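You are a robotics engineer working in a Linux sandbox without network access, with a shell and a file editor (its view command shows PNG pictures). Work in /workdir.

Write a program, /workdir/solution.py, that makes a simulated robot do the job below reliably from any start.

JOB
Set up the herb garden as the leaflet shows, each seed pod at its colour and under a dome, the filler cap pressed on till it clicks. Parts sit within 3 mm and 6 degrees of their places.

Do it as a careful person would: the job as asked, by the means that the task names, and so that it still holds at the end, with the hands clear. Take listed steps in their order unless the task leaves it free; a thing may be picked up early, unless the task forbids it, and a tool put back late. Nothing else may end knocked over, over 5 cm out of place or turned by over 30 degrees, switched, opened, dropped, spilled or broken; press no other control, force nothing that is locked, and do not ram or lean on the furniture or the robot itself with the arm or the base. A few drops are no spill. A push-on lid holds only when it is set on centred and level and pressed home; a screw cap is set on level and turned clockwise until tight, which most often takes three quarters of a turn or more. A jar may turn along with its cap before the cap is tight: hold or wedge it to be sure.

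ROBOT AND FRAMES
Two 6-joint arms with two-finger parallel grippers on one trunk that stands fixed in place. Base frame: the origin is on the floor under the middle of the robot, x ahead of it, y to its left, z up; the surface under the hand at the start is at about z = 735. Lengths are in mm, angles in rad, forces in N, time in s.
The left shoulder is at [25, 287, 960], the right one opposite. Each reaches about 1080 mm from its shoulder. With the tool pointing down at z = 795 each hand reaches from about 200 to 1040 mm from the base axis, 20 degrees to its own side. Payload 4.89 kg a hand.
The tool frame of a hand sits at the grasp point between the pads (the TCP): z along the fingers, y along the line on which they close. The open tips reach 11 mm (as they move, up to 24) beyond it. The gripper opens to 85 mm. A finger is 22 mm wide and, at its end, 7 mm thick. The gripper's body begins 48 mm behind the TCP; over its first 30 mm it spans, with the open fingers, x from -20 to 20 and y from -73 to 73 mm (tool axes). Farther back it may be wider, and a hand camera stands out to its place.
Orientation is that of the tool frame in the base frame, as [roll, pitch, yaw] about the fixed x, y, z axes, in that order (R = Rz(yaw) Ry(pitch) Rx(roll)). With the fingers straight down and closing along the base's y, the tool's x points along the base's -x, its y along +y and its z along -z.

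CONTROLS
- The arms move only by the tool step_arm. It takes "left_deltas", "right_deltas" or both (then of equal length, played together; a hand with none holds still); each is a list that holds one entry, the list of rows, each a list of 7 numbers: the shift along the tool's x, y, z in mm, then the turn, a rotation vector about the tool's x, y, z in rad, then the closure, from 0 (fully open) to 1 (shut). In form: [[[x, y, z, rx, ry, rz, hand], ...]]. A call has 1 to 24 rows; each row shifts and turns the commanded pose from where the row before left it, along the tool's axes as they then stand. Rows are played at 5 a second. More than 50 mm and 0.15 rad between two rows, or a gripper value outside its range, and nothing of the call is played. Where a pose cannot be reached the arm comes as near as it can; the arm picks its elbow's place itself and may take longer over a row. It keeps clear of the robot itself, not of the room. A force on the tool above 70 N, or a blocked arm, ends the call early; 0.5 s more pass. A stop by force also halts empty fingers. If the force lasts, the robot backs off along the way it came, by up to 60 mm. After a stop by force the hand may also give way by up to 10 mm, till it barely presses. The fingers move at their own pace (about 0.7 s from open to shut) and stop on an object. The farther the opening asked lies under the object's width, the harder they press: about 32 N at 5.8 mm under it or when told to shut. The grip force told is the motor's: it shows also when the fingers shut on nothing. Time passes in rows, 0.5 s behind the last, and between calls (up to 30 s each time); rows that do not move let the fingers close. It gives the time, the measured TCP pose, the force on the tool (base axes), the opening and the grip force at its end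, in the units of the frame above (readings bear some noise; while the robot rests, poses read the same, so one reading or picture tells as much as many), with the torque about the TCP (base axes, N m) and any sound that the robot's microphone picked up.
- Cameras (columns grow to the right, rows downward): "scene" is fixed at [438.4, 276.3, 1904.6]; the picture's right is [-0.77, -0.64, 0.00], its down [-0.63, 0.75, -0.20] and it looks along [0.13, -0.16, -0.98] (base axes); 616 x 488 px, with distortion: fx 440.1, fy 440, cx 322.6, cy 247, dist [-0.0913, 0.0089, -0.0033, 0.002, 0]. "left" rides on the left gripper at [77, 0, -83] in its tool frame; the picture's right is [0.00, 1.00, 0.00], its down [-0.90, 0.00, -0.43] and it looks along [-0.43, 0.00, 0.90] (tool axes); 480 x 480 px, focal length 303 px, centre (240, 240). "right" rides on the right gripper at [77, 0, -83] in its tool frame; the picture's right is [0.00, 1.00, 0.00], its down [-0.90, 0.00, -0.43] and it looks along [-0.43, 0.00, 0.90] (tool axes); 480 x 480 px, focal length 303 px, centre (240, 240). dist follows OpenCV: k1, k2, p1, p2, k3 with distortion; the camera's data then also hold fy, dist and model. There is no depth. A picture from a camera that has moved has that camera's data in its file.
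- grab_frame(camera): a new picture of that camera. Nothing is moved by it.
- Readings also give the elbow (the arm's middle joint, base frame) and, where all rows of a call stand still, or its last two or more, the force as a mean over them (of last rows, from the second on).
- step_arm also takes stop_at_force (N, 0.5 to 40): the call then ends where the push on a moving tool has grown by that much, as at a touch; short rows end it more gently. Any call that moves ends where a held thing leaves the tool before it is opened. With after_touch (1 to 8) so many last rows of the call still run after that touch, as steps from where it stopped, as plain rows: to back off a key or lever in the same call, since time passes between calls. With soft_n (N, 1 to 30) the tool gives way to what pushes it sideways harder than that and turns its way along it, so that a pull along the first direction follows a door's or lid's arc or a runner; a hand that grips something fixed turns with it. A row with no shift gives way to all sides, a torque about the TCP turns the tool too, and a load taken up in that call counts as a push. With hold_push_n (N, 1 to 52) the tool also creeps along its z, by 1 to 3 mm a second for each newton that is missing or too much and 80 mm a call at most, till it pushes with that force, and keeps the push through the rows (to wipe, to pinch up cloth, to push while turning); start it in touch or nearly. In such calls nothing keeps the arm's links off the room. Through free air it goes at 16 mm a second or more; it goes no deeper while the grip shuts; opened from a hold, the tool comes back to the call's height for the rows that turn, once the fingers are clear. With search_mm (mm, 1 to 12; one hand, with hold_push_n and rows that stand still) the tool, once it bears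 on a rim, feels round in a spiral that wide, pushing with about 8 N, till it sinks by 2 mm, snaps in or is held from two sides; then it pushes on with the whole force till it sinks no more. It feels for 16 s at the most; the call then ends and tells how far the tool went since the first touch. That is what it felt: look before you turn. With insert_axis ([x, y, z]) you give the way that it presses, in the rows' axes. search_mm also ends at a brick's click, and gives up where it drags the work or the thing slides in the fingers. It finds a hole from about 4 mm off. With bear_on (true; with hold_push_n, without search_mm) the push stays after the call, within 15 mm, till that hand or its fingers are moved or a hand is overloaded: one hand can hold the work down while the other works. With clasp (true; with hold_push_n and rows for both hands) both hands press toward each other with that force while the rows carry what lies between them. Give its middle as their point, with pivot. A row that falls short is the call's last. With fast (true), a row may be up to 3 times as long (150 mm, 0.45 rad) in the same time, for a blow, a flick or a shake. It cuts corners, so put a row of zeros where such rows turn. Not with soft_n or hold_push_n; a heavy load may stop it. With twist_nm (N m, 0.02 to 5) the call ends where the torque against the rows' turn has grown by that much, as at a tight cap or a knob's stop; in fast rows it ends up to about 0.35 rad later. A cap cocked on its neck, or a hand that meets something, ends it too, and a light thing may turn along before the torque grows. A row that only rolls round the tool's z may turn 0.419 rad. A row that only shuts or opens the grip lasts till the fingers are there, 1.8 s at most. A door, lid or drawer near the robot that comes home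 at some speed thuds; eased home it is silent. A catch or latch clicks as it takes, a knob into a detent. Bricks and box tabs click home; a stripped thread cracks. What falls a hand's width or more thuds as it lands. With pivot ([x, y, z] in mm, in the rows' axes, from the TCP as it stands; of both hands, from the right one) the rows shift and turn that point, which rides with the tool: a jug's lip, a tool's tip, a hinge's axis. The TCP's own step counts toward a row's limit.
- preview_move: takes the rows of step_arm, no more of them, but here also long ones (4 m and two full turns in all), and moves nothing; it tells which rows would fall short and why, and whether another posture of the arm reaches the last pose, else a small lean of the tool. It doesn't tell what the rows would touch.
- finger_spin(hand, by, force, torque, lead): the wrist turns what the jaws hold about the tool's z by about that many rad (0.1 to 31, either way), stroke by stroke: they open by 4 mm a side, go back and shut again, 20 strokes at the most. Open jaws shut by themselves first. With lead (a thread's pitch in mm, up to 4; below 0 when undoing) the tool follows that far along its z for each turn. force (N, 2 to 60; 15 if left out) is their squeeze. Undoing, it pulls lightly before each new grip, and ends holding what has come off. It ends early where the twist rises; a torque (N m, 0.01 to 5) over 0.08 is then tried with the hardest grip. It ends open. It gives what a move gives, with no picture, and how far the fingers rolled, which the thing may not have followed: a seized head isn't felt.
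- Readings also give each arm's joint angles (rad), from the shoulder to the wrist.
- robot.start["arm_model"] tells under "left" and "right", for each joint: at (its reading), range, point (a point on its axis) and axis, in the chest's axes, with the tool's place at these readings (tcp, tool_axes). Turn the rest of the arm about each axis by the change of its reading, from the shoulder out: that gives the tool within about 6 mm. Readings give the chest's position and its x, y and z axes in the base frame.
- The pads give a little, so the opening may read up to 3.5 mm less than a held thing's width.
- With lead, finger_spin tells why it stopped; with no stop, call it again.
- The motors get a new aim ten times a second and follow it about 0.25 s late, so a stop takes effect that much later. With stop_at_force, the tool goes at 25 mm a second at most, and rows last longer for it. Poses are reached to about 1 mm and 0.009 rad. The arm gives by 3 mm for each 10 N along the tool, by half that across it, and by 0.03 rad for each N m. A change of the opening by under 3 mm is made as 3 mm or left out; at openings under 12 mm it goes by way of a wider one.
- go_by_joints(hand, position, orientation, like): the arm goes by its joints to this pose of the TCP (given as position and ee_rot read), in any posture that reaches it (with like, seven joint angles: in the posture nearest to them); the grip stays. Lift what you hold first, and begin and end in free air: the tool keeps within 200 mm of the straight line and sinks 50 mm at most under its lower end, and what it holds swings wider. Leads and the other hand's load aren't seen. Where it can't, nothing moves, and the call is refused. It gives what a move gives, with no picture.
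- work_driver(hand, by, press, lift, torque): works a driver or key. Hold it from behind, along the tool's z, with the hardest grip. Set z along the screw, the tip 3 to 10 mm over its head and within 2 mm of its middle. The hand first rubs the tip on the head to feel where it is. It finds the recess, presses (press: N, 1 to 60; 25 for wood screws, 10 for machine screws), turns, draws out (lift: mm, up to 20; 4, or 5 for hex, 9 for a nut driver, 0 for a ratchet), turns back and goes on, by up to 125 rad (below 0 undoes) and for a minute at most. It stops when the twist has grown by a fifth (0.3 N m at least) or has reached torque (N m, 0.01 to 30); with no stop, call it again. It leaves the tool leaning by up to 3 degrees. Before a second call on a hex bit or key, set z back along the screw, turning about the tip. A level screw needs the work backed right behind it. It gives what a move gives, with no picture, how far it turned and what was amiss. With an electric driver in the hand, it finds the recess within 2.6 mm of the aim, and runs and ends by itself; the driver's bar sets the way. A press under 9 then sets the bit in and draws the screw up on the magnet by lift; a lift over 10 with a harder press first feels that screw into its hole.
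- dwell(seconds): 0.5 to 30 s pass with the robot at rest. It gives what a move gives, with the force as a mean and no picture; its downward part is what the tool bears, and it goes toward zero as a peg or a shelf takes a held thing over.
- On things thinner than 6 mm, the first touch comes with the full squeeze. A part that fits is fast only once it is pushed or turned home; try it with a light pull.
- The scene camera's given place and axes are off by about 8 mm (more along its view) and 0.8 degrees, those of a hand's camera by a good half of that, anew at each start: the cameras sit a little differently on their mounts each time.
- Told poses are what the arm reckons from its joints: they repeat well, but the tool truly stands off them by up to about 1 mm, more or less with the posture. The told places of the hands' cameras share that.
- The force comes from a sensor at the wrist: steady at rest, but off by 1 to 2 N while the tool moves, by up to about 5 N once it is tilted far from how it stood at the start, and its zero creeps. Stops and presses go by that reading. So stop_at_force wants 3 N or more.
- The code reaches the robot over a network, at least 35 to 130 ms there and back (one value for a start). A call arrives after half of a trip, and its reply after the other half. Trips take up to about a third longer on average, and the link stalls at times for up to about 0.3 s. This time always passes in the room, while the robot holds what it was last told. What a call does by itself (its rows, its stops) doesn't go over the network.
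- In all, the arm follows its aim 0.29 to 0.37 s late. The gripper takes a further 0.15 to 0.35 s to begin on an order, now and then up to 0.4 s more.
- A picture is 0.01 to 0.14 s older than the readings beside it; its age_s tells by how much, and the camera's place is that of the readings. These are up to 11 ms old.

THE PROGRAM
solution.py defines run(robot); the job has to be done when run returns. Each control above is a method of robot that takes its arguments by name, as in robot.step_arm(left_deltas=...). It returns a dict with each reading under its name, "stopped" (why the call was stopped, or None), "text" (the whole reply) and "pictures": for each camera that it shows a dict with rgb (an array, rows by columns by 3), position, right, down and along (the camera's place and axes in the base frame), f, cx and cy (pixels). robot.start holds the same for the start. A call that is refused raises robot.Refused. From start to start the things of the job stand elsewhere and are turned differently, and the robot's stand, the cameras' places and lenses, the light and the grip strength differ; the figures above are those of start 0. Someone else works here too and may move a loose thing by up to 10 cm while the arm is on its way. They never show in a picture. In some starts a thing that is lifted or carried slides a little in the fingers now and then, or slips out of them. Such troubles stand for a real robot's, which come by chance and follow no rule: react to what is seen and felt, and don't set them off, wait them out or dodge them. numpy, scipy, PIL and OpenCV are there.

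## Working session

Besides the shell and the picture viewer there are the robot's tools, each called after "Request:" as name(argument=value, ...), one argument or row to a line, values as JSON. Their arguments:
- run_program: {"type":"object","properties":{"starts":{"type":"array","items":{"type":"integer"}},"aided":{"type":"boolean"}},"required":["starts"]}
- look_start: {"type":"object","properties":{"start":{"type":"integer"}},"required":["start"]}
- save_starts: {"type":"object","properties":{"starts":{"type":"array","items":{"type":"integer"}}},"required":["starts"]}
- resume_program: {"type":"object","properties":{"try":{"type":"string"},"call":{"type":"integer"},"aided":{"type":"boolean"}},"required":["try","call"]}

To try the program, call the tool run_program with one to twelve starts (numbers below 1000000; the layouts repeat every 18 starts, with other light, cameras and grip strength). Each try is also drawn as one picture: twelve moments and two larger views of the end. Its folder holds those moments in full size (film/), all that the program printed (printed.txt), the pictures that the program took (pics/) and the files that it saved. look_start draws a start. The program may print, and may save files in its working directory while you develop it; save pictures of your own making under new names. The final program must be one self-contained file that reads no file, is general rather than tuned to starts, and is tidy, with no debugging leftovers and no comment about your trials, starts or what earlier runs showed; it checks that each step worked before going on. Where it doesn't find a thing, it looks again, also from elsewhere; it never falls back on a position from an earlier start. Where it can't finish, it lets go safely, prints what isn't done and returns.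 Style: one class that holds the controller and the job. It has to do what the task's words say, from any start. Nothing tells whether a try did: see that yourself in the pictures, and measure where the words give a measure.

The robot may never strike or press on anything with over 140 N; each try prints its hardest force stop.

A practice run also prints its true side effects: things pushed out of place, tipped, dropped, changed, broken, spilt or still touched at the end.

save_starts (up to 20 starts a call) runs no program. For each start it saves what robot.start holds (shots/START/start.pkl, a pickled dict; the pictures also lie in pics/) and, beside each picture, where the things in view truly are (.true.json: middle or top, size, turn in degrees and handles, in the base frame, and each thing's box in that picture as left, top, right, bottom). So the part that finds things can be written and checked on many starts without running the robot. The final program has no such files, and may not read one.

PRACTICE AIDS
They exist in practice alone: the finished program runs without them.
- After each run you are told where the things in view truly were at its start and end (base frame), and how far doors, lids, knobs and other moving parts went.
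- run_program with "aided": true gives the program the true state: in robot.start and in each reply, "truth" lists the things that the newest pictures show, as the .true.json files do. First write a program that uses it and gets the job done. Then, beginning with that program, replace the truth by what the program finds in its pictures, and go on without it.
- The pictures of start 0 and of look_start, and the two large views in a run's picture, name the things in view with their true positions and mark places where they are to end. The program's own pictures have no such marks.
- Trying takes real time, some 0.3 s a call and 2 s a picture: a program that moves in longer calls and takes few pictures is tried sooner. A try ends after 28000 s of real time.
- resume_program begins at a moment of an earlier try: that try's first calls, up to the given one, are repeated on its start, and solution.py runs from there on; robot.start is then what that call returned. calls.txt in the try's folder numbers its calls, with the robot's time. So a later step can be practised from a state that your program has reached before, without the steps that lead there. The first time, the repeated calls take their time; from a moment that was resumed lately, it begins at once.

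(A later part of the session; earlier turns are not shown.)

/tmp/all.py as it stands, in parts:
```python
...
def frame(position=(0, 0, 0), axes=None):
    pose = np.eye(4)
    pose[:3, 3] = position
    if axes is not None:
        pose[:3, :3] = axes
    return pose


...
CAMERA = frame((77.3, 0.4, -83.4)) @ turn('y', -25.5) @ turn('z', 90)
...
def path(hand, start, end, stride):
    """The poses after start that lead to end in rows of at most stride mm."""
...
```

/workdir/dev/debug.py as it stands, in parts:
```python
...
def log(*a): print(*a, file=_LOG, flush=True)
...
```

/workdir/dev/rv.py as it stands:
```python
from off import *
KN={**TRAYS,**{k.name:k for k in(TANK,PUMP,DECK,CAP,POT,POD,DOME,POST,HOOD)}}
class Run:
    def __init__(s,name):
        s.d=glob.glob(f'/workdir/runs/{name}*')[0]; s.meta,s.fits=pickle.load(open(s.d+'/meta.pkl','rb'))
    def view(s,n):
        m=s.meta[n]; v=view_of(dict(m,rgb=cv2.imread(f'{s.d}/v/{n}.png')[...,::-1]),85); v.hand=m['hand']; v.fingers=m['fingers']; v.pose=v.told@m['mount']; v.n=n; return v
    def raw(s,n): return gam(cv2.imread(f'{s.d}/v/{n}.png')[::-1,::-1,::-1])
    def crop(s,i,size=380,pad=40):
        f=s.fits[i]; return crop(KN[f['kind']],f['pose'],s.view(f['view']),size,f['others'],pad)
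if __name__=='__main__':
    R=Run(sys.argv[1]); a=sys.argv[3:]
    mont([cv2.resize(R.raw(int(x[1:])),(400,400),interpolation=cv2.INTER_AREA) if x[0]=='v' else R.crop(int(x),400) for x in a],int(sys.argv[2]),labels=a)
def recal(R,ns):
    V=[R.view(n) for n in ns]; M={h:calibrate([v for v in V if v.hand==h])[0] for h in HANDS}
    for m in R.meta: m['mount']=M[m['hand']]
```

```bash
cd /workdir/runs; grep -v -e found -e 'sits.*x3.*[0-9] $' -e '0.00/0' 010_start6/log.txt | cut -c1-130 | awk '/== step 3 /{p=1} /== step 13 /{p=0} p' | grep -v -e '== ' -e grip
```

```text
   plan net pot(567.6,308.0,739.4 y2.1 t0.0)  left c3 (1,2) w38 o54/54 lean 0/0
   register v38 0.66/2582 d=[ 0.3  0.4 -0.3] yaw -0.08
   plan net pot(567.6,308.0,739.4 y2.1 t0.0)  left c3 (1,2) w38 o54/54 lean 0/0
   confirm#19 net pot v39 0.88/92 d=[ 0.5  0.1 -0. ] r=[-0.   0.  -0.3] TRUE d=[-0.1  0.3  0.4] t0
   hold gain -0.00 moved 1.5 d=[-0.5  0.   0.8] r=[-0.  -0.8 -0. ]
   held#20 net pot v40 0.47/72 d=[0. 0. 0.] r=[0. 0. 0.] TRUE d=[-0.2  0.1  0.4] t0
   hold gain 0.06 moved 3.6 d=[ 0.9  0.1 -1.4] r=[-0.   2.3 -0. ]
   held#21 net pot v41 0.45/100 d=[0. 0. 0.] r=[0. 0. 0.] TRUE d=[-0.   0.5  0.8] t0
   register v41 0.63/635 d=[ 0.  -0.3  0.1] yaw -0.01
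   aim [-0.12  0.74 55.5 ] 34.0
   touch True 0.5 [-0.4  0.3 -0.3] [-0.04, -0.06, 0.01]
   sits#22 net pot 3 v42x1 0.90/92 d=[-0.8 -0.5  0. ] y0.9 t0.1 
   plan net pot(572.8,466.2,739.4 y-1.8 t0.0)  left c4 (1,3) w38 o54/54 lean 12/12
   confirm#23 net pot v43 0.91/88 d=[ 0.3 -0.   0.1] r=[ 0.   0.  -0.1] TRUE d=[0.2 0.6 0.4] t0
   hold gain 0.00 moved 0.7 d=[-0.2 -0.   0.4] r=[-0.  -0.4 -0. ]
   held#24 net pot v44 0.50/68 d=[0. 0. 0.] r=[0. 0. 0.] TRUE d=[-0.4  0.4  0.3] t1
   hold gain 0.16 moved 12.2 d=[-2.1 -0.1  4.8] r=[ 0.  -9.7  0. ]
   held#25 net pot v45 0.49/68 d=[0. 0. 0.] r=[0. 0. 0.] TRUE d=[ 7.   0.6 -2.8] t1
   plan net pot(592.9,84.9,824.2 y-125.5 t10.1)  left c5 (1,3) w38 o54/54 lean 12/22
   hold gain 0.00 moved 0.4 d=[ 0.1 -0.   0.1] r=[-0.  -0.5  0. ]
   held#26 net pot v46 0.49/68 d=[0. 0. 0.] r=[0. 0. 0.] TRUE d=[ 6.8  0.7 -3.2] t9
   register v46 0.63/340 d=[-0.3  0.1 -0. ] yaw 0.00
   aim [-20.45  -0.65  52.45] 34.4
   hold gain 0.00 moved 0.2 d=[ 0.1 -0.   0. ] r=[-0.  -0.3 -0. ]
   held#27 net pot v47 0.50/68 d=[0. 0. 0.] r=[0. 0. 0.] TRUE d=[ 6.6  0.  -2.9] t10
   register v47 0.61/333 d=[ 0.2  0.2 -0. ] yaw 0.00
   aim [-16.77   1.17  43.46] 34.4
   hold gain 0.00 moved 0.3 d=[ 0.1 -0.   0.1] r=[-0.  -0.4  0. ]
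   held#28 net pot v48 0.49/68 d=[0. 0. 0.] r=[0. 0. 0.] TRUE d=[ 6.8  0.3 -3. ] t10
   register v48 0.62/331 d=[-0.1 -0.3 -0.1] yaw 0.00
   aim [-17.12  -0.31  43.28] 34.4
   touch True 33.7 [ 0.5  1.3 -0.3] [-0.17, 0.05, 0.06]
   stop: stopped in row 3 (left hand): it sank and bears again, or is held from two sides; the commanded pose is now the measured 
   search [-3.43 -4.    4.79] [0.1 0.7 0.4] stopped in row 3 (left hand): it sank and bears again, or is held from two sides; the 
   sits#29 net pot 4 v49x1 0.92/72 d=[ 0.8 -2.4  0. ] y0.0 t0.1 
   plan net pot(480.7,398.7,739.4 y-0.2 t0.0)  left c5 (2,3) w38 o54/54 lean 12/12
   confirm#30 net pot v50 0.92/90 d=[ 0.6 -0.3  0.1] r=[ 0.1  0.  -0.5] TRUE d=[-0.1 -0.2  0.4] t0
   hold gain 0.15 moved 12.6 d=[-1.7 -0.   5. ] r=[  0.  -10.2   0. ]
   held#31 net pot v51 0.34/65 d=[0. 0. 0.] r=[0. 0. 0.] TRUE d=[ 7.  -0.5 -3.2] t1
   SHORT (580.9,-7.2,899.3 y114.4 t157.9) (575.1,-7.8,904.6 y113.7 t158.5) time: 321.4
left_position: [575.1, -7.8, 904.6]
left_ee_rot: [3.14, -0.375, 1.984]
left_contact_force: [0.6, 1.0, -0.2]
left_mean force: [0.64, 1.11, -0.2]
left_moment: [-0.14, 0.07, 0.07]
left_grasp_force: 35.6
left_joint angles: [0.567, 0.693, 0.0, 1.208, 1.585, 1.778, -0.559
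   MISHAP the left hand was stopped on its way
   plan net pot(573.0,-2.9,832.5 y-6.4 t0.7)  left c6 (3,3) w38 o54/54 lean 21/22
   register v54 0.65/2994 d=[-2.3  0.7  0.3] yaw 0.01
   plan net pot(494.0,485.4,993.2 y-6.5 t1.0)  left c7 (3,3) w38 o54/54 lean 21/22
   hold gain 0.01 moved 1.8 d=[-0.3 -0.1 -0.4] r=[0.  1.9 0. ]
   held#37 net pot v55 0.38/65 d=[0. 0. 0.] r=[0. 0. 0.] TRUE d=[ 7.   0.  -3.6] t11
   register v55 0.75/661 d=[ 0.9 -0.6  0.2] yaw 0.00
   aim [-22.1    0.46  51.56] 34.4
   hold gain 0.01 moved 0.3 d=[-0.1 -0.   0. ] r=[0.  0.3 0. ]
   held#38 net pot v56 0.39/65 d=[0. 0. 0.] r=[0. 0. 0.] TRUE d=[ 6.9 -0.1 -3.3] t11
   register v56 0.75/634 d=[-0.2 -0.   0.2] yaw 0.00
   aim [-18.42  -0.57  43.43] 34.4
   hold gain 0.01 moved 0.4 d=[-0.2 -0.   0.1] r=[0.  0.4 0. ]
   held#39 net pot v57 0.39/65 d=[0. 0. 0.] r=[0. 0. 0.] TRUE d=[ 6.9  0.2 -3.4] t11
   register v57 0.75/636 d=[ 0.  -0.2  0.1] yaw 0.00
   aim [-17.75   0.08  43.5 ] 34.4
   touch True 32.6 [ 0.8  1.3 -0.2] [-0.17, 0.09, 0.09]
   search [  5.35  -2.5  -26.81] [ 4.8 -1.6  6.9] None ['time: 375.8', 'the left tool went since the first touch: [-0.6, -5.1, -5.
   MISHAP the net pot did not go down into its place
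   plan net pot(575.3,0.0,827.6 y-6.3 t0.1)  left c6 (3,3) w38 o54/54 lean 22/22
   SHORT (496.0,480.0,1065.0 y114.5 t157.8) (498.4,482.3,1059.0 y114.0 t157.8) time: 384.8
left_position: [498.4, 482.3, 1059.0]
left_ee_rot: [3.142, -0.388, 1.99]
left_contact_force: [0.9, 0.8, -0.3]
left_mean force: [0.77, 1.37, -0.29]
left_moment: [-0.1, 0.1, 0.06]
left_grasp_force: 24.1
left_joint angles: [-0.241, -0.056, 0.0, 1.868, 1.742, 1.951, -1.
   MISHAP the left hand was stopped on its way
   plan net pot(495.8,488.0,987.0 y-6.0 t0.0)  left c7 (4,3) w38 o54/54 lean 22/22
   register v60 0.67/2935 d=[-0.6  1.2 -0.3] yaw -0.09
   plan net pot(495.8,488.0,987.0 y-6.0 t0.0)  left c7 (4,3) w38 o54/54 lean 22/22
   hold gain 0.45 moved 1.5 d=[-1.  -0.1 -1.1] r=[0.  0.7 0. ]
   held#45 net pot v61 0.18/65 d=[0. 0. 0.] r=[0. 0. 0.] TRUE d=[ 8.9  1.7 -6.5] t14
   register v61 0.74/674 d=[ 0.6 -0.7  0.2] yaw 0.00
   aim [-22.17   0.44  51.83] 34.0
   hold gain 0.42 moved 2.5 d=[-1.8  0.1 -1.5] r=[-0.   3.9 -0. ]
   held#46 net pot v62 0.52/68 d=[0. 0. 0.] r=[0. 0. 0.] TRUE d=[ 8.7  0.9 -5.4] t14
   register v62 0.75/643 d=[-0.1  0.   0.2] yaw 0.01
   aim [-16.34   0.15  44.42] 34.0
   hold gain 0.03 moved 2.9 d=[ 1.  -0.1  0.2] r=[ 0.  -3.3  0. ]
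   held#47 net pot v63 0.51/68 d=[0. 0. 0.] r=[0. 0. 0.] TRUE d=[ 8.6  0.6 -5.2] t10
   register v63 0.75/631 d=[0.5 0.1 0.1] yaw 0.00
   aim [-14.63   0.3   45.5 ] 34.0
   touch True 29.4 [ 0.8  0.7 -0.1] [-0.09, 0.1, 0.05]
   search [  4.56  -5.38 -26.26] [ 4.9 -2.5  8. ] None ['time: 434.4', 'the left tool went since the first touch: [-3.0, -4.8, -3.
   MISHAP the net pot did not go down into its place
   plan net pot(576.1,0.0,829.0 y-6.8 t0.3) PARK(450.0,120.0,735.0 y45.0 t0.0) left c23 (2,2) w38 o54/54 lean 18/18
   SHORT (496.0,480.0,1065.0 y114.6 t161.7) (503.3,482.5,1061.2 y113.4 t161.8) time: 444.9
left_position: [503.3, 482.5, 1061.2]
left_ee_rot: [-3.138, -0.318, 1.979]
left_contact_force: [0.5, 1.2, -1.0]
left_mean force: [0.45, 1.32, -0.81]
left_moment: [-0.14, 0.06, 0.04]
left_grasp_force: 23.4
left_joint angles: [-0.272, -0.063, 0.0, 1.862, 1.751, 1.885,
   MISHAP the left hand was stopped on its way
   plan net pot(501.9,485.2,989.7 y-6.5 t0.2) PARK(450.0,120.0,735.0 y45.0 t0.0) left c23 (3,2) w38 o54/54 lean 18/18
   register v66 0.66/2962 d=[-1.1 -0.7 -0.8] yaw 0.03
   plan net pot(501.9,485.2,989.7 y-6.5 t0.2) PARK(450.0,120.0,735.0 y45.0 t0.0) left c23 (3,2) w38 o54/54 lean 18/18
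   hold gain 0.32 moved 6.6 d=[ 2.1 -0.3 -3.1] r=[ 0.  -4.6  0. ]
   held#53 net pot v67 0.24/67 d=[0. 0. 0.] r=[0. 0. 0.] TRUE d=[ 8.6  1.1 -4.4] t9
   aim [-5.13 -0.69 22.97] 33.7
   touch True -4.9 [ 0.1  1.1 -1.1] [-0.11, 0.04, 0.08]
   LOST net pot (450.0,120.0,735.0 y45.0 t0.0)
   plan net pot(439.7,124.6,735.0 y-0.4 t0.0)  left c3 (1,2) w38 o54/54 lean 0/0
   confirm#54 net pot v73 0.84/111 d=[ 0.4 -0.4 -0. ] r=[-0.   0.  -0.2] TRUE d=[ 0.4  0.6 -0. ] t0
   hold gain 0.00 moved 0.1 d=[ 0. -0. -0.] r=[ 0. -0. -0.]
   held#55 net pot v74 0.49/100 d=[0. 0. 0.] r=[0. 0. 0.] TRUE d=[ 0.5 -0.2  0. ] t0
   hold gain 0.01 moved 0.2 d=[-0.1 -0.1  0. ] r=[ 0.   0.2 -0. ]
   held#56 net pot v75 0.56/100 d=[0. 0. 0.] r=[0. 0. 0.] TRUE d=[0.1 0.1 0.2] t0
   register v75 0.72/565 d=[ 0.6 -0.9  0.2] yaw 0.01
   aim [-0.67  0.01 55.39] 33.7
   hold gain 0.00 moved 0.2 d=[ 0.  -0.1 -0.1] r=[ 0.   0.2 -0. ]
   held#57 net pot v76 0.55/100 d=[0. 0. 0.] r=[0. 0. 0.] TRUE d=[ 0.1  0.2 -0.2] t0
   register v76 0.72/554 d=[-0.  -0.   0.1] yaw 0.01
   aim [-0.3  -0.65 46.87] 33.7
   touch True -0.3 [-0.3 -0.1 -0.8] [0.03, -0.05, 0.01]
   sits#58 net pot 5 v77x1 0.91/93 d=[ 0.1  0.4 -0. ] y-0.1 t0.4 
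   plan net pot(571.1,413.5,739.4 y1.7 t0.0)  left c3 (1,3) w38 o54/54 lean 0/0
   confirm#59 net pot v78 0.89/92 d=[ 0.3 -0.5 -0. ] r=[0.  0.  0.2] TRUE d=[0.8 0.  0.4] t0
   hold gain 0.05 moved 7.0 d=[-2.2 -0.1  3.7] r=[ 0.  -3.5  0. ]
   held#60 net pot v79 0.36/69 d=[0. 0. 0.] r=[0. 0. 0.] TRUE d=[ 0.  -0.3  0.4] t0
   hold gain 0.04 moved 4.1 d=[ 0.9 -0.1 -1.5] r=[0.  2.7 0. ]
   held#61 net pot v80 0.46/98 d=[0. 0. 0.] r=[0. 0. 0.] TRUE d=[0.2 0.2 0.4] t0
   register v80 0.70/395 d=[0.3 0.9 0.1] yaw 0.00
   aim [ 0.44  1.73 54.14] 34.4
   hold gain 0.04 moved 4.0 d=[ 0.8 -0.1 -1.3] r=[0.  2.9 0. ]
   held#62 net pot v81 0.44/98 d=[0. 0. 0.] r=[0. 0. 0.] TRUE d=[ 0.4 -0.5  0.2] t0
   register v81 0.71/384 d=[0.3 0.2 0.1] yaw 0.00
   aim [ 0.24 -0.65 46.92] 34.4
   touch True -0.2 [-0.9 -0.1 -0.6] [0.01, -0.12, 0.02]
   sits#63 net pot 6 v82x1 0.92/92 d=[-0.1  0.6 -0. ] y0.1 t0.4 
   plan net pot(565.8,255.3,739.4 y-0.5 t0.0)  left c3 (1,2) w38 o54/54 lean 0/0
   confirm#64 net pot v83 0.88/92 d=[ 0.5 -0.6 -0. ] r=[0.  0.  0.5] TRUE d=[0.3 0.2 0.4] t0
   hold gain 0.03 moved 7.3 d=[-2.4 -0.   3.9] r=[-0.  -3.7  0. ]
   held#65 net pot v84 0.39/69 d=[0. 0. 0.] r=[0. 0. 0.] TRUE d=[0.4 0.3 0.4] t0
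   hold gain 0.04 moved 3.6 d=[ 0.6 -0.  -1.3] r=[-0.   2.6  0. ]
   held#66 net pot v85 0.48/98 d=[0. 0. 0.] r=[0. 0. 0.] TRUE d=[0.3 0.9 0.5] t1
   register v85 0.71/446 d=[-0.9 -1.1 -0. ] yaw 0.01
   aim [-0.97 -0.04 54.49] 34.4
   hold gain 0.04 moved 3.8 d=[ 0.7 -0.  -1.4] r=[-0.   2.7  0. ]
   held#67 net pot v86 0.49/98 d=[0. 0. 0.] r=[0. 0. 0.] TRUE d=[ 0.2 -0.1  0.7] t1
   register v86 0.72/428 d=[ 0.3 -0.1  0.1] yaw 0.00
   aim [-0.09 -0.46 47.6 ] 34.4
   touch True -0.5 [-0.3 -0.5 -0.5] [0.07, -0.04, 0.02]
   sits#68 net pot 7 v87x1 0.91/92 d=[-0.2  0.3 -0. ] y0.8 t0.4 
   plan seed pod(569.6,-264.2,738.7 y0.5 t0.0)  right c7 (1,6) w22 o38/38 lean 12/12
   register v90 0.71/3380 d=[-0.4  0.7 -0.4] yaw 0.03
   plan seed pod(569.6,-264.2,738.7 y0.5 t0.0)  right c7 (1,6) w22 o38/38 lean 12/12
   confirm#77 seed pod v91 0.63/60 d=[-0.3 -0.   0.1] r=[0.1 0.  0.2] TRUE d=[-0.2 -0.8 -0.3] t0
   hold gain -0.01 moved 1.3 d=[-0.7 -0.   0.9] r=[-0.  -0.2 -0. ]
   held#78 seed pod v92 0.50/42 d=[0. 0. 0.] r=[0. 0. 0.] TRUE d=[ 0.6 -0.4 -0.4] t1
   hold gain 0.05 moved 2.5 d=[-1.3 -0.1  1.4] r=[-0.  -0.6  0. ]
   held#79 seed pod v93 0.45/73 d=[0. 0. 0.] r=[0. 0. 0.] TRUE d=[ 0.3 -0.3 -0.4] t1
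   register v93 0.75/895 d=[-0.  -0.  -0.1] yaw 0.01
   aim [ 9.61 -2.24 59.91] 22.9
   hold gain 0.06 moved 2.2 d=[-1.2 -0.1  1.3] r=[-0.  -0.5  0. ]
   held#80 seed pod v94 0.45/73 d=[0. 0. 0.] r=[0. 0. 0.] TRUE d=[ 0.6 -0.1 -0.2] t1
   register v94 0.79/849 d=[-0.   0.1 -0.1] yaw 0.00
   aim [11.02  0.28 51.75] 22.9
   hold gain 0.08 moved 2.3 d=[-1.2 -0.1  1.4] r=[-0.  -0.5  0. ]
   held#81 seed pod v95 0.46/73 d=[0. 0. 0.] r=[0. 0. 0.] TRUE d=[ 0.4 -0.1 -0.1] t1
   register v95 0.79/851 d=[-0.1 -0.1  0. ] yaw 0.01
   aim [10.82 -1.39 51.83] 22.9
   touch True -0.6 [0.1 0.1 0.1] [0.02, 0.02, 0.01]
   sits#82 seed pod 8 v96x1 0.68/42 d=[-0.1 -0.7  0. ] y-0.0 t0.1 
   plan seed pod(569.4,-158.8,738.7 y0.1 t0.0)  right c6 (1,5) w22 o38/38 lean 12/12
   confirm#83 seed pod v97 0.63/60 d=[-0.3  0.2  0.1] r=[0.1 0.  0.3] TRUE d=[-0.4 -0.4 -0.2] t0
   hold gain -0.18 moved 20.4 d=[7.5 0.2 5.7] r=[ -0.  -23.5   0. ]
   held#84 seed pod v98 0.54/43 d=[0. 0. 0.] r=[0. 0. 0.] TRUE d=[-0.2  0.1 -0.2] t0
   hold gain 0.05 moved 2.4 d=[-1.1  0.1  1.3] r=[-0.1 -0.7  0. ]
   held#85 seed pod v99 0.44/75 d=[0. 0. 0.] r=[0. 0. 0.] TRUE d=[ 0.2 -0.  -1. ] t0
   register v99 0.75/693 d=[0.3 0.  0.1] yaw 0.00
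   aim [13.09  0.34 59.6 ] 22.9
   hold gain 0.07 moved 3.1 d=[-1.4 -0.   1.7] r=[-0. -1.  0.]
   held#86 seed pod v100 0.42/75 d=[0. 0. 0.] r=[0. 0. 0.] TRUE d=[ 0.4 -0.4 -0.3] t1
   register v100 0.75/681 d=[-0.3 -0.  -0. ] yaw -0.00
   aim [11.61  0.08 51.46] 22.9
   hold gain 0.04 moved 3.2 d=[-1.4 -0.1  1.7] r=[ 0. -1. -0.]
   held#87 seed pod v101 0.43/75 d=[0. 0. 0.] r=[0. 0. 0.] TRUE d=[ 0.4 -0.6 -0.2] t1
   register v101 0.75/679 d=[0.1 0.1 0.1] yaw 0.00
   aim [10.71 -0.83 51.66] 22.9
   touch True -1.0 [ 0.  -0.2 -0.4] [0.03, -0.01, 0.02]
   sits#88 seed pod 9 v102x1 0.57/40 d=[ 1.   0.2 -0. ] y0.0 t0.1 
   plan seed pod(569.7,-369.9,738.7 y-0.7 t0.0)  right c6 (1,5) w22 o38/38 lean 12/12
   confirm#89 seed pod v103 0.64/60 d=[-0.2  0.2 -0. ] r=[ 0.   0.  -0.1] TRUE d=[-0.  -0.3 -0.3] t0
   hold gain 0.02 moved 0.8 d=[-0.4 -0.   0.5] r=[ 0.  -0.2  0. ]
   held#90 seed pod v104 0.53/43 d=[0. 0. 0.] r=[0. 0. 0.] TRUE d=[-0.  -0.1 -0.3] t0
   hold gain 0.03 moved 0.5 d=[-0.2  0.1 -0. ] r=[-0.1  0.6 -0. ]
   held#91 seed pod v105 0.50/72 d=[0. 0. 0.] r=[0. 0. 0.] TRUE d=[ 0.3 -1.1 -0.5] t0
   register v105 0.69/478 d=[-0.1 -0.   0.1] yaw 0.00
   aim [-13.25  -1.33  60.42] 22.9
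   hold gain 0.07 moved 0.8 d=[-0.1  0.  -0.3] r=[-0.   0.8 -0. ]
   held#92 seed pod v106 0.48/72 d=[0. 0. 0.] r=[0. 0. 0.] TRUE d=[ 0.3 -1.  -0.5] t0
   register v106 0.72/489 d=[ 0.  -0.1  0.1] yaw 0.00
   aim [-10.94   0.85  51.53] 22.9
   hold gain 0.04 moved 0.5 d=[-0.3  0.   0.1] r=[-0.   0.7 -0. ]
   held#93 seed pod v107 0.49/72 d=[0. 0. 0.] r=[0. 0. 0.] TRUE d=[-0.2 -0.8 -0.8] t1
   register v107 0.69/488 d=[-0.   0.2  0.1] yaw 0.00
   aim [-10.33  -0.07  52.41] 22.9
   touch True -1.7 [ 0.6 -0.1  0.7] [0.0, 0.06, 0.01]
   sits#94 seed pod 10 v108x1 0.63/38 d=[ 0.6 -0.7  0. ] y-0.2 t0.4 
   plan seed pod(569.8,-316.9,738.7 y1.0 t0.0)  right c6 (1,5) w22 o38/38 lean 12/12
   confirm#95 seed pod v109 0.72/60 d=[ 0.  0. -0.] r=[0.  0.  0.1] TRUE d=[-0.3 -1.2 -0.3] t0
   hold gain -0.27 moved 11.0 d=[ 4.6  0.  -1.3] r=[ -0.  -13.9   0. ]
   held#96 seed pod v110 0.58/43 d=[0. 0. 0.] r=[0. 0. 0.] TRUE d=[-0.3 -1.3 -0.3] t0
   hold gain 0.07 moved 2.4 d=[-1.  -0.1  1.2] r=[ 0.1 -0.9 -0. ]
   held#97 seed pod v111 0.54/75 d=[0. 0. 0.] r=[0. 0. 0.] TRUE d=[-0.3 -0.8 -0.5] t1
   register v111 0.70/578 d=[ 0.2 -0.2  0. ] yaw 0.00
   aim [12.61 -1.17 61.62] 22.9
   hold gain 0.07 moved 3.2 d=[-1.5  0.   1.7] r=[-0.  -0.9  0. ]
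   held#98 seed pod v112 0.49/75 d=[0. 0. 0.] r=[0. 0. 0.] TRUE d=[ 0.1 -1.3 -0. ] t1
   register v112 0.70/567 d=[-0.3 -0.1 -0. ] yaw 0.00
   aim [11.11  0.51 51.28] 22.9
   touch True -1.1 [0.2 0.1 0.2] [0.0, 0.05, 0.0]
   sits#99 seed pod 11 v113x1 0.60/40 d=[ 0.7  0.6 -0. ] y0.1 t0.4 
   plan seed pod(569.6,-211.4,738.7 y-0.5 t0.0)  right c6 (1,5) w22 o38/38 lean 12/12
   confirm#100 seed pod v114 0.71/60 d=[-0.3  0.1 -0.1] r=[ 0.   0.  -0.2]
   hold gain -0.04 moved 1.9 d=[-0.7  0.   1. ] r=[ 0.  -0.9  0. ]
   held#101 seed pod v115 0.52/44 d=[0. 0. 0.] r=[0. 0. 0.]
   hold gain 0.01 moved 0.4 d=[-0.3 -0.   0.1] r=[-0.  0. -0.]
   held#102 seed pod v116 0.61/74 d=[0. 0. 0.] r=[0. 0. 0.]
   register v116 0.66/348 d=[-0.   0.5  0.1] yaw 0.00
   aim [-13.17   0.46  60.15] 22.9
   hold gain -0.00 moved 0.5 d=[-0.4  0.   0.2] r=[-0.   0.1 -0. ]
   held#103 seed pod v117 0.55/74 d=[0. 0. 0.] r=[0. 0. 0.]
   register v117 0.67/339 d=[ 0.  -0.2  0. ] yaw 0.00
   aim [-10.22  -0.01  51.76] 22.9
   touch True -1.4 [0.1 0.3 1. ] [-0.02, 0.0, 0.0]
   sits#104 seed pod 12 v118x1 0.64/38 d=[ 1.2  0.9 -0. ] y0.2 t0.4 
```

```bash
cd /workdir/dev; python rv.py 010_start6 4 20 21 24 25 31 55 61 62 78 79 97 102
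```

```text
(no output)
```

View /tmp/m.png

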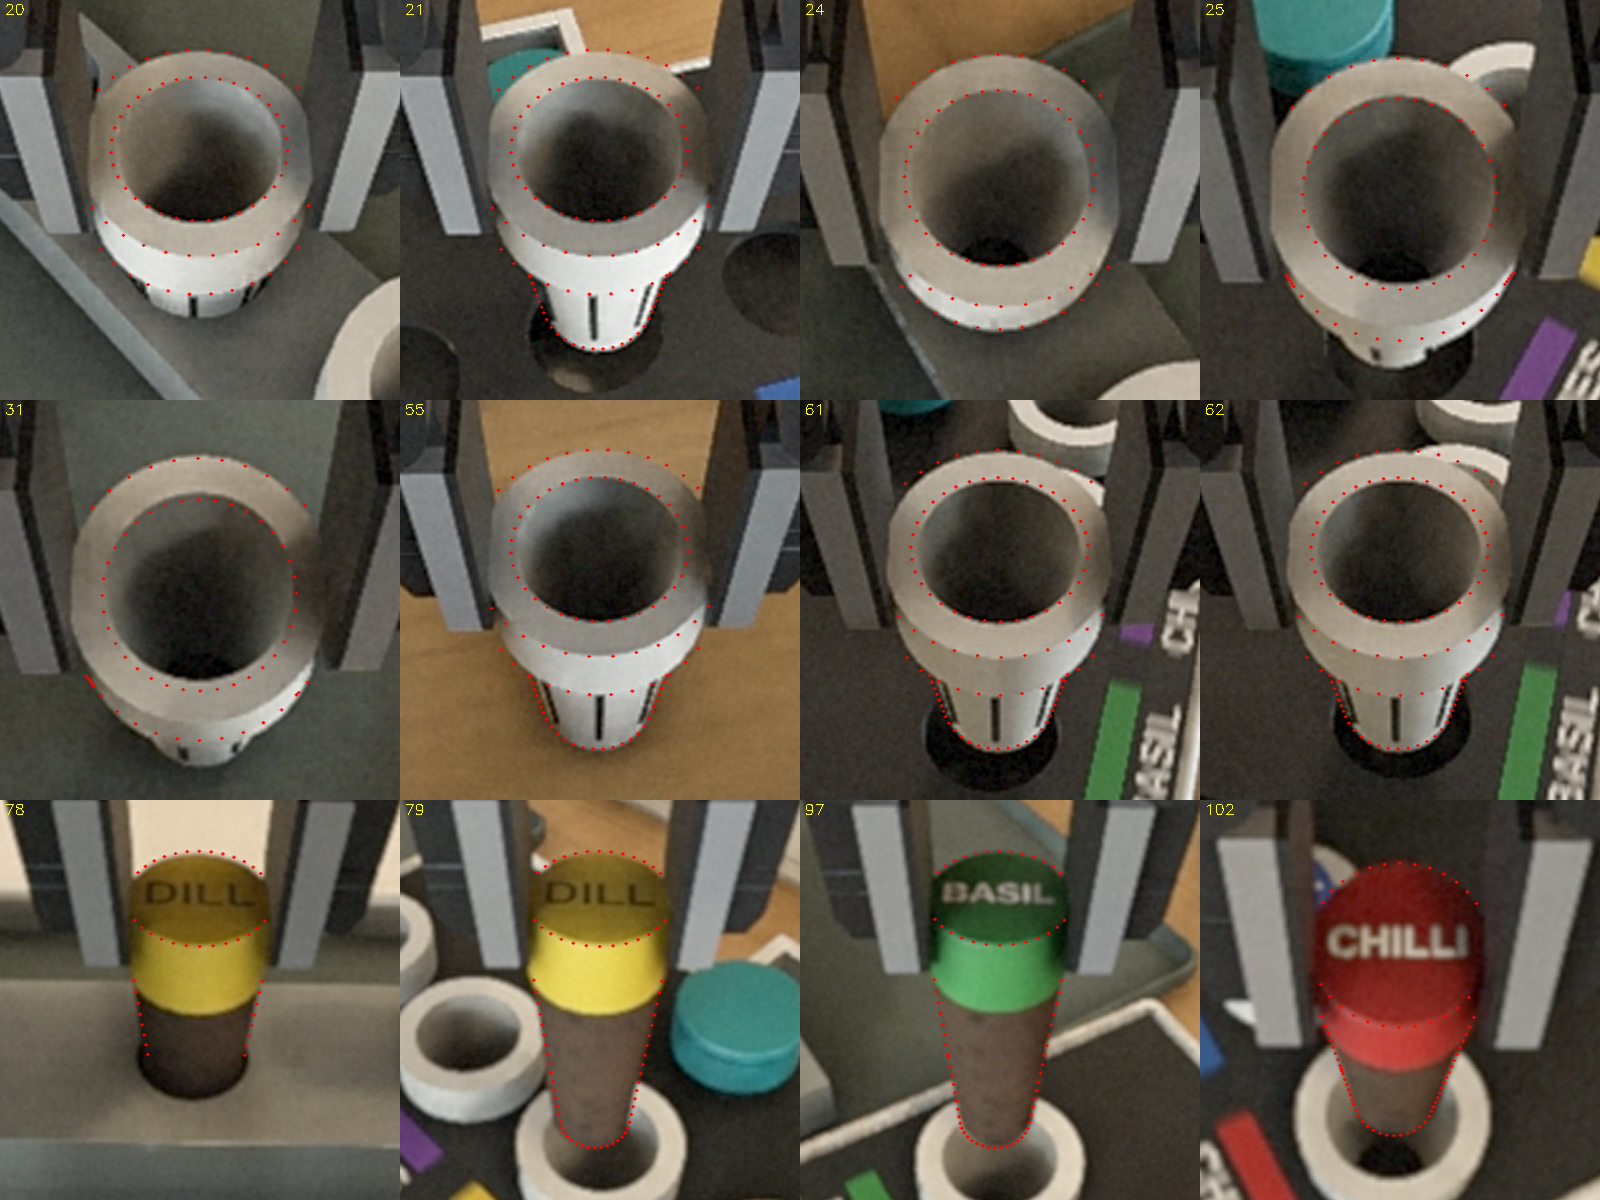

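```bash
cd /workdir/runs; cat > /workdir/dev/lg.sh <<'EOF'
#!/bin/bash
# lg.sh run from to [width]
awk "/== step $2 /{p=1} /== step $3 /{p=0} p" /workdir/runs/$1*/log.txt | grep -v -e 'sits.*x3.*[0-9] $' -e '0.00/0' -e '^left' -e '^right' -e '== ' -e 'stop: stopped in row 3' | sed -e 's/^ *//' -e 's/d=\[0. 0. 0.\] r=\[0. 0. 0.\]//' -e 's/  */ /g' -e 's/stopped in row 3 .*commanded pose is now the measured one \[.time: [0-9.]*.,/SANK/' -e 's/the [a-z]* tool went since the first touch//' | uniq | cut -c1-${4:-120}
EOF
chmod +x /workdir/dev/lg.sh; /workdir/dev/lg.sh 010_start6 13 18 | grep -v -e register | head -100
```

```text
plan dome(507.8,-158.1,738.7 y0.3 t0.0) right c5 (2,3) w43 o59/59 lean 12/12
sits#117 seed pod 12 v121x3 0.65/111 d=[ 0.7 1.2 -2.5] y-3.0 t0.4 BAD
LOST seed pod (572.0,-50.0,775.6 y-94.0 t0.4)
MISHAP the seed pod does not sit right
found seed pod (577.8,-47.0,774.1 y-91.4 t5.9) 0.52
plan seed pod(577.8,-47.0,774.1 y-91.4 t5.9) right c13 (9,5) w22 o38/38 lean 6/12
confirm#118 seed pod v127 0.65/37 d=[ 0.6 -0.1 0.1] r=[-0. -0. 0.3]
grip True 22.9 31.6 [0.4 0.1 0.6]
hold gain 0.14 moved 4.2 d=[ 2. -0. -1.9] r=[ 0. -3.9 -0. ]
held#119 seed pod v128 0.21/23 
hold gain 0.32 moved 21.2 d=[-4.6 -0.2 4.8] r=[ 0.1 23.3 0. ]
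held#120 seed pod v129 0.09/74 
plan seed pod(561.0,-67.3,837.1 y-58.9 t23.0) right c4 (2,2) w22 o38/38 lean 16/8
hold gain 0.09 moved 4.5 d=[-2.2 0.1 2.9] r=[-0. -1.1 -0. ]
held#121 seed pod v130 0.10/74 
aim [ 8.38 0.62 61.47] 22.9
touch True 41.9 [ 0. -0.3 0.1] [0.03, 0.0, 0.03]
search [ 2.27 -1.63 3.1 ] [0.2 0.7 1.9] SANK ': [-0.7, -3.0, -45.2]', 'stopped in row 3 (right hand): it sank and bears 
sits#122 seed pod 12 v131x1 0.55/40 d=[-0.1 1.3 -0. ] y-0.4 t0.4 
plan dome(507.8,-158.1,738.7 y0.3 t0.0) right c5 (2,4) w43 o59/59 lean 12/12
SHORT (659.1,-14.9,990.0 y180.0 t147.0) (661.7,-10.7,983.5 y-179.1 t144.0) time: 851.0
MISHAP the right hand was stopped on its way
plan dome(507.8,-158.1,738.7 y0.3 t0.0) right c5 (2,4) w43 o59/59 lean 12/12
plan dome(507.8,-158.1,738.7 y0.3 t0.0) right c5 (2,3) w43 o59/59 lean 12/12
confirm#136 dome v135 0.67/60 d=[-0.5 -0.2 -0.1] r=[ 0.2 0. -0.8] TRUE d=[ 0.8 -0.7 -0.1] t0
grip True 43.6 33.0 [0.6 0.5 1.8]
hold gain 0.00 moved 0.3 d=[ 0.1 -0. -0.1] r=[-0. -0.5 -0. ]
held#137 dome v136 0.48/60 TRUE d=[ 0.9 -1.2 -0.1] t0
hold gain 0.08 moved 10.5 d=[-2. 0. 1.2] r=[-0. 20.3 -0. ]
held#138 dome v137 0.41/60 TRUE d=[ 0.3 -0.4 -0.2] t0
aim [-5.3 0.41 27.86] 43.6
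touch True 9.4 [0.6 0.1 0. ] [0.0, 0.07, 0.02]
search [-0.76 -1.1 1.54] [0.6 0.1 1.6] SANK ': [-0.3, -1.0, -10.5]', 'stopped in row 3 (right hand): it sank and bears a
sits#139 dome 13 v138x1 0.48/60 d=[ 0.4 0.2 -0. ] y-0.4 t0.1 
plan dome(508.3,-370.5,738.7 y-0.1 t0.0) right c2 (1,1) w43 o59/59 lean 0/0
confirm#140 dome v139 0.60/60 d=[-0.7 1. 0. ] r=[0. 0. 1.2]
grip True 41.9 38.0 [0. 0.3 0.2]
hold gain 0.04 moved 2.6 d=[ 1. 0. -0.8] r=[ 0. -3.5 0. ]
held#141 dome v140 0.47/44 
hold gain 0.04 moved 1.8 d=[ 0.1 -0.1 0.2] r=[ 0. -3.4 -0. ]
held#142 dome v141 0.34/44 
aim [ 0.1 -0.04 29.33] 41.9
touch True 9.6 [0.3 0.2 0.5] [-0.03, 0.01, -0.01]
search [-0.29 -0.01 0.97] [-0.3 -0.1 1.5] SANK ': [0.4, 0.1, -9.9]', 'stopped in row 3 (right hand): it sank and bears a
sits#143 dome 14 v142x1 0.49/60 d=[-0.4 1. -0. ] y0.2 t0.1 
plan dome(471.9,-211.4,738.7 y0.7 t0.0) right c2 (2,1) w43 o59/59 lean 0/0
confirm#144 dome v143 0.61/60 d=[-0.8 -0. 0. ] r=[-0. 0. -0.9] TRUE d=[ 0.7 -0.6 -0.3] t0
grip True 43.2 33.4 [0.1 0.2 1.9]
hold gain 0.05 moved 1.9 d=[ 1. -0. -0.6] r=[ 0. -1.8 -0. ]
held#145 dome v144 0.51/56 TRUE d=[ 0.6 -0.3 -0.3] t0
hold gain 0.10 moved 4.2 d=[-1. 0.4 1.9] r=[-0. -4.2 -0. ]
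held#146 dome v145 0.37/56 TRUE d=[ 1.5 -0.8 -0.1] t0
aim [ 1.26 1.63 25.42] 43.2
hold gain 0.06 moved 2.3 d=[ 0.9 -0. -0.2] r=[-0. -4. 0.]
held#147 dome v146 0.32/56 TRUE d=[ 0.8 -0.6 -0.2] t1
aim [ 0.1 -0.41 19.31] 43.2
touch True -1.1 [0.1 0. 0.3] [0.01, 0.01, 0.01]
sits#148 dome 15 v147x1 0.48/60 d=[-0.5 1.2 -0. ] y-0.3 t0.4 
plan dome(508.3,-265.1,738.7 y-0.0 t0.0) right c2 (2,1) w43 o59/59 lean 0/0
confirm#149 dome v148 0.69/60 d=[-0.5 1.1 0. ] r=[-0. 0. -0.1] TRUE d=[ 0.8 -1. -0.3] t0
grip True 43.6 32.4 [-0.3 -0.6 3.3]
hold gain 0.02 moved 4.1 d=[ 1.6 0.1 -1.4] r=[ 0. -5.6 0. ]
held#150 dome v149 0.44/60 TRUE d=[ 0.9 -0.4 -0.3] t0
hold gain 0.10 moved 12.2 d=[-1.4 0. 4.2] r=[ -0. -15.5 -0. ]
held#151 dome v150 0.26/60 TRUE d=[ 0.8 -0.6 0.2] t1
aim [ 0.06 -0.59 28.63] 43.6
hold gain 0.01 moved 7.6 d=[-0.1 0.2 3.4] r=[-0. -8.9 0. ]
held#152 dome v151 0.24/60 TRUE d=[ 1.1 -0.6 -0.1] t1
aim [-0.15 0.8 19.19] 43.6
touch True -1.0 [ 0. -0.5 0.8] [0.07, 0.01, -0.01]
sits#153 dome 16 v152x1 0.39/60 d=[-0.4 1. -0. ] y0.4 t0.4 
plan dome(471.8,-317.0,738.7 y-0.5 t0.0) right c1 (1,1) w43 o59/59 lean 0/0
confirm#154 dome v153 0.63/60 d=[-0.9 0.1 0. ] r=[-0. 0. -0.7] TRUE d=[ 0.7 -1.1 -0.3] t0
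grip True 43.6 31.9 [-0.3 0.1 1.6]
hold gain 0.16 moved 5.2 d=[ 2.8 -0.1 -1.7] r=[-0. -5.2 -0. ]
held#155 dome v154 0.57/60 TRUE d=[-2. -0.8 1.3] t0
hold gain 0.04 moved 5.9 d=[-2.2 0.1 3.9] r=[ 0. 4. -0.]
held#156 dome v155 0.43/60 TRUE d=[-2. -0.3 1.9] t5
aim [-2.81 -1.31 28.16] 43.6
hold gain -0.00 moved 4.9 d=[-1.9 0. 2.4] r=[-0. 4.8 0. ]
held#157 dome v156 0.51/60 TRUE d=[-1.8 -0.4 1.6] t5
aim [-2.26 0.17 18.95] 43.6
touch True 11.2 [-0.2 -0.3 0.2] [0.04, -0.04, -0.02]
search [-0.62 -0.03 -0.22] [ 0.2 -0.6 1.4] SANK ': [-0.5, 0.3, -10.2]', 'stopped in row 3 (right hand): it sank and bear
sits#158 dome 17 v157x1 0.61/60 d=[-0.3 1.5 -0. ] y-0.7 t0.4 
found dome (591.4,143.5,811.2 y-94.5 t11.0) 0.6
found dome (582.6,47.9,811.7 y-95.6 t4.3) 0.58
plan dome(591.4,143.5,811.2 y-94.5 t11.0) left c3 (3,1) w43 o59/59 lean 11/0
sits#190 dome 13 v168x3 0.47/180 d=[-1.6 0.3 2.8] y-0.2 t0.1 BAD
sits#193 dome 17 v168x3 0.50/124 d=[ 2.5 0.1 -2.4] y3.5 t0.4 BAD
LOST dome (581.0,46.0,810.9 y-96.4 t0.1)
LOST dome (572.6,-51.5,809.8 y-91.8 t0.4)
MISHAP the dome does not sit right
found dome (578.7,48.2,813.0 y-97.2 t8.1) 0.63
found dome (573.6,-50.9,810.6 y-92.8 t3.9) 0.58
plan dome(573.6,-50.9,810.6 y-92.8 t3.9) right c41 (1,40) w43 o59/59 lean 4/0
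sits#196 filler cap 2 v176x3 0.76/166 d=[-0.7 0.3 -2.4] y0.5 t0.1 BAD
sits#198 net pot 4 v176x3 0.62/190 d=[ 0.1 -0.1 -2.3] y-3.8 t0.1 BAD
sits#200 net pot 6 v176x3 0.61/189 d=[-0.8 0.7 -2.5] y-0.1 t0.4 BAD
plan dome(573.6,-50.9,810.6 y-92.8 t3.9) right c25 (1,24) w43 o59/59 lean 4/0
```

```bash
cd /workdir/dev; cat > /tmp/a1.py <<'EOF'
import sys; sys.path.insert(0,'/workdir/dev')
from rv import *
R=Run(sys.argv[1])
for n,m in enumerate(R.meta):
    if not int(sys.argv[2])<=n<int(sys.argv[3]): continue
    ax=Rotation.from_matrix(np.stack([m['right'],m['down'],m['along']],1)).as_matrix()
    tool=frame(m['position'],ax)@inv(CAMERA); a=m['aim']
    print(n,m['hand'][0],m['call'],(tool[:3,3]-a[:3,3]).round(1),(Rotation.from_matrix(tool[:3,:3]@a[:3,:3].T).as_rotvec()*1000).round(0),round(m.get('age_s',0),2))
EOF
python /tmp/a1.py 010_start6 36 136 | paste - - 
```

```text
36 l 105 [0.4 0.7 0.2] [-0.  2. -2.] 0.02	37 l 107 [ 0.2 -0.4 -0.6] [ 1.  8. -5.] 0.04
38 l 109 [-0.5  0.1  0.1] [ 1.  2. -0.] 0.04	39 l 111 [0.8 0.1 0.4] [-3. -0. -2.] 0.04
40 l 114 [-0.4 -0.   0.6] [-3. -0. -7.] 0.05	41 l 117 [-0.4 -0.9 -0.4] [ 2.  1. -4.] 0.05
42 l 123 [-0.4  0.2 -0.8] [ 1. -1.  7.] 0.04	43 l 125 [-1.5 -0.1 -0.8] [-3. -2.  1.] 0.04
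44 l 128 [ 0.4 -0.5  0.2] [-3. -2. -1.] 0.03	45 l 131 [0.8 0.6 1.2] [-6. -1.  9.] 0.04
46 l 133 [0.3 0.1 0.3] [-0. -5.  5.] 0.04	47 l 135 [-0.5 -0.6 -0.5] [-0. -1.  1.] 0.05
48 l 137 [ 0.2 -0.1 -0.5] [-0.  3. -2.] 0.02	49 l 145 [-1.   0.3 -0.8] [-12. -10. -16.] 0.05
50 l 147 [ 4.5  1.1 -4.3] [ -8. -12. -16.] 0.04	51 l 150 [ 0.3 -0.4  0.6] [ -8. -12. -16.] 0.02
52 r 156 [ 1.6 -0.4 -0.2] [ 1. -5. -3.] 0.04	53 r 158 [-0.5 -0.3  0.2] [-1. -3. -3.] 0.04
54 r 160 [-0.1  0.8 -0.3] [ 0. -4. -5.] 0.04	55 l 163 [-0.1  0.2  0.3] [-1. -4. -3.] 0.03
56 l 165 [0.  0.8 0.4] [-2. -8. -6.] 0.05	57 l 167 [ 0.4 -0.2  0. ] [-3. -3. -0.] 0.02
58 r 177 [-0.3 -0.4 -1.2] [-5. -7. -1.] 0.03	59 r 179 [-1.2 -0.9  0.1] [ -4. -12.  -1.] 0.03
60 r 181 [ 0.7  0.5 -0.4] [ -4. -13.   1.] 0.04	61 l 184 [-0.5  0.2  0.6] [ 3. -5. -2.] 0.03
62 l 186 [-0.1  0.1 -0.4] [ 1. -3. -4.] 0.05	63 l 188 [ 0.3 -0.1  0.9] [-2. -8. -6.] 0.05
64 r 198 [-0.9  1.3  1.5] [ -4. -17.   8.] 0.03	65 r 200 [-0.8 -1.2 -0.4] [ -6. -13.   0.] 0.04
66 r 202 [-0.2  0.6 -0.3] [ -0. -12.   4.] 0.04	67 l 205 [ 0.9  0.7 -0.7] [ 1.  1. -3.] 0.04
68 l 212 [-0.7  0.3 -0.1] [-2.  1. -1.] 0.03	69 l 214 [ 0.8 -0.6  0.1] [ 6. -1.  1.] 0.02
70 l 216 [-0.9 -0.5  0.1] [ 3. -5.  1.] 0.05	71 l 218 [-0.4  0.6 -0.3] [ 0. -2. -0.] 0.04
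72 l 220 [ 0.5  0.6 -0.1] [ 5. -3. -1.] 0.03	73 l 222 [-0.   0.   0.2] [ 5. -3. -3.] 0.04
74 l 225 [0.4 0.5 0.6] [ 6. -4.  1.] 0.03	75 l 228 [-0.1 -0.3 -0.4] [ 1. -5.  1.] 0.05
76 l 230 [ 0.4  0.5 -0. ] [ 1. -2.  2.] 0.05	77 l 236 [-1.2  0.6 -0.7] [ 2.  0. -0.] 0.04
78 l 238 [ 1.7 -0.1  0.8] [ 1. -6. -6.] 0.04	79 l 241 [0.6 0.2 0.8] [ 1. -7. -3.] 0.04
80 l 244 [-1.8  0.1 -1.8] [ 3. -1.  2.] 0.05	81 l 246 [0.6 0.1 0. ] [ 7. -3. -5.] 0.05
82 l 252 [-0.2  0.3 -1.1] [ 1. -1. -1.] 0.02	83 l 254 [0.5 0.3 1. ] [ 0. -1. -3.] 0.04
84 l 257 [-0.1 -0.1  0.1] [ 0. -2. -3.] 0.04	85 l 260 [-1.4 -0.2 -1.5] [ 3. -3. -3.] 0.02
86 l 262 [0.4 0.2 0.7] [ 6. -6. -5.] 0.04	87 l 268 [-0.6  0.3 -0.3] [ 0. -1. -1.] 0.03
88 r 271 [-0.   1.3  0.6] [ -5. -16.  10.] 0.06	89 r 273 [-0.7 -0.6 -0.6] [ -5. -10.   3.] 0.03
90 r 275 [-0.1  0.2 -0.6] [ -3. -15.   3.] 0.04	91 r 277 [ 3.7 -0.4  1. ] [ -2. -18.   7.] 0.05
92 r 280 [ 1.  -0.3  0.6] [ -2. -18.   3.] 0.05	93 r 283 [-4.1 -0.1 -1.5] [ -3. -12.   3.] 0.05
94 r 285 [ 0.7 -0.2 -0.2] [ -5. -15.   5.] 0.04	95 r 287 [-0.5  0.7 -0. ] [ -7. -18.   8.] 0.04
96 r 293 [-0.6  0.4  0.4] [ 1. -1. -1.] 0.04	97 r 295 [-0.7  0.4  0.2] [-3. -4. -3.] 0.05
98 r 298 [ 0.2 -0.3  0.8] [-3. -4. -6.] 0.03	99 r 301 [ 0.7  0.3 -0.9] [-5. -4. -6.] 0.05
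100 r 303 [ 0.2  0.1 -0.3] [-2. -7. -4.] 0.05	101 r 305 [-0.2  0.3 -0.2] [ 2. -1. -2.] 0.04
102 r 311 [-0.2  0.3  0.6] [ 0. -1. -0.] 0.02	103 r 313 [ 2.1 -0.2 -0.7] [-2. -1.  4.] 0.05
104 r 316 [ 0.4 -0.1  0.2] [-2. -1.  2.] 0.03	105 r 319 [-1.9  0.4 -0.1] [-2.  5.  2.] 0.05
106 r 321 [ 0.  -0.6 -0.2] [-4.  1.  4.] 0.04	107 r 323 [-0.2  0.4  0.5] [ 3. -3.  7.] 0.04
108 r 329 [-0.   0.3  0.2] [ 1. -0. -1.] 0.03	109 r 331 [ 1.3 -0.3 -0.5] [2. 0. 4.] 0.03
110 r 334 [0.  0.  0.1] [2. 0. 7.] 0.04	111 r 337 [-1.6 -0.   0.9] [ 6. -2.  1.] 0.06
112 r 339 [-0.1  0.1 -0.5] [ 3. -4.  1.] 0.03	113 r 345 [ 0.1 -0.   0.5] [ 0.  8. -0.] 0.05
114 r 347 [ 0.9  0.4 -0.2] [-0.  4.  5.] 0.04	115 r 350 [-0.6  0.3 -0.2] [-0.  4.  2.] 0.04
116 r 353 [-0.2 -0.2 -0.4] [-0.  4.  2.] 0.04	117 r 355 [-0.1  0.4 -0.2] [-1.  8.  4.] 0.03
118 r 361 [-0.1 -0.1  0.4] [-0.  0. -0.] 0.04	119 r 363 [ 0.4  0.7 -0.3] [ 1.  1. -0.] 0.05
120 r 365 [-0.5 -0.5  0.4] [0. 4. 2.] 0.03	121 r 367 [ 0.9  0.4 -0.5] [5. 4. 3.] 0.04
122 r 369 [-0.3 -0.4  0.1] [0. 0. 5.] 0.03	123 r 371 [ 0.2  0.4 -0.2] [0. 4. 2.] 0.05
124 r 373 [-0.   0.1  0.3] [5. 3. 2.] 0.04	125 r 375 [ 0.7 -0.1 -0.6] [ 6. -2.  2.] 0.03
126 r 377 [-0.8 -1.   0.3] [2. 1. 0.] 0.05	127 r 379 [ 0.   0.4 -0. ] [-0.  0.  9.] 0.05
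128 r 382 [0.6 0.3 0.3] [-0.  0.  5.] 0.02	129 r 385 [-0.9  0.2 -0.3] [ 0. -0.  6.] 0.05
130 r 387 [ 0.1 -0.4 -0.1] [4. 2. 6.] 0.05	131 r 395 [2.7 0.9 0.3] [-20.  49.  30.] 0.04
132 r 398 [-0.   0.6  0.9] [ 3. -3.  1.] 0.05	133 r 400 [ 0.6 -0.7  0.1] [ 1. -2. -1.] 0.04
134 r 402 [-0.5  0.1 -0.3] [ 1. -6. -2.] 0.05	135 r 404 [ 0.3  0.4 -0.5] [ 5. -3. -2.] 0.03
```

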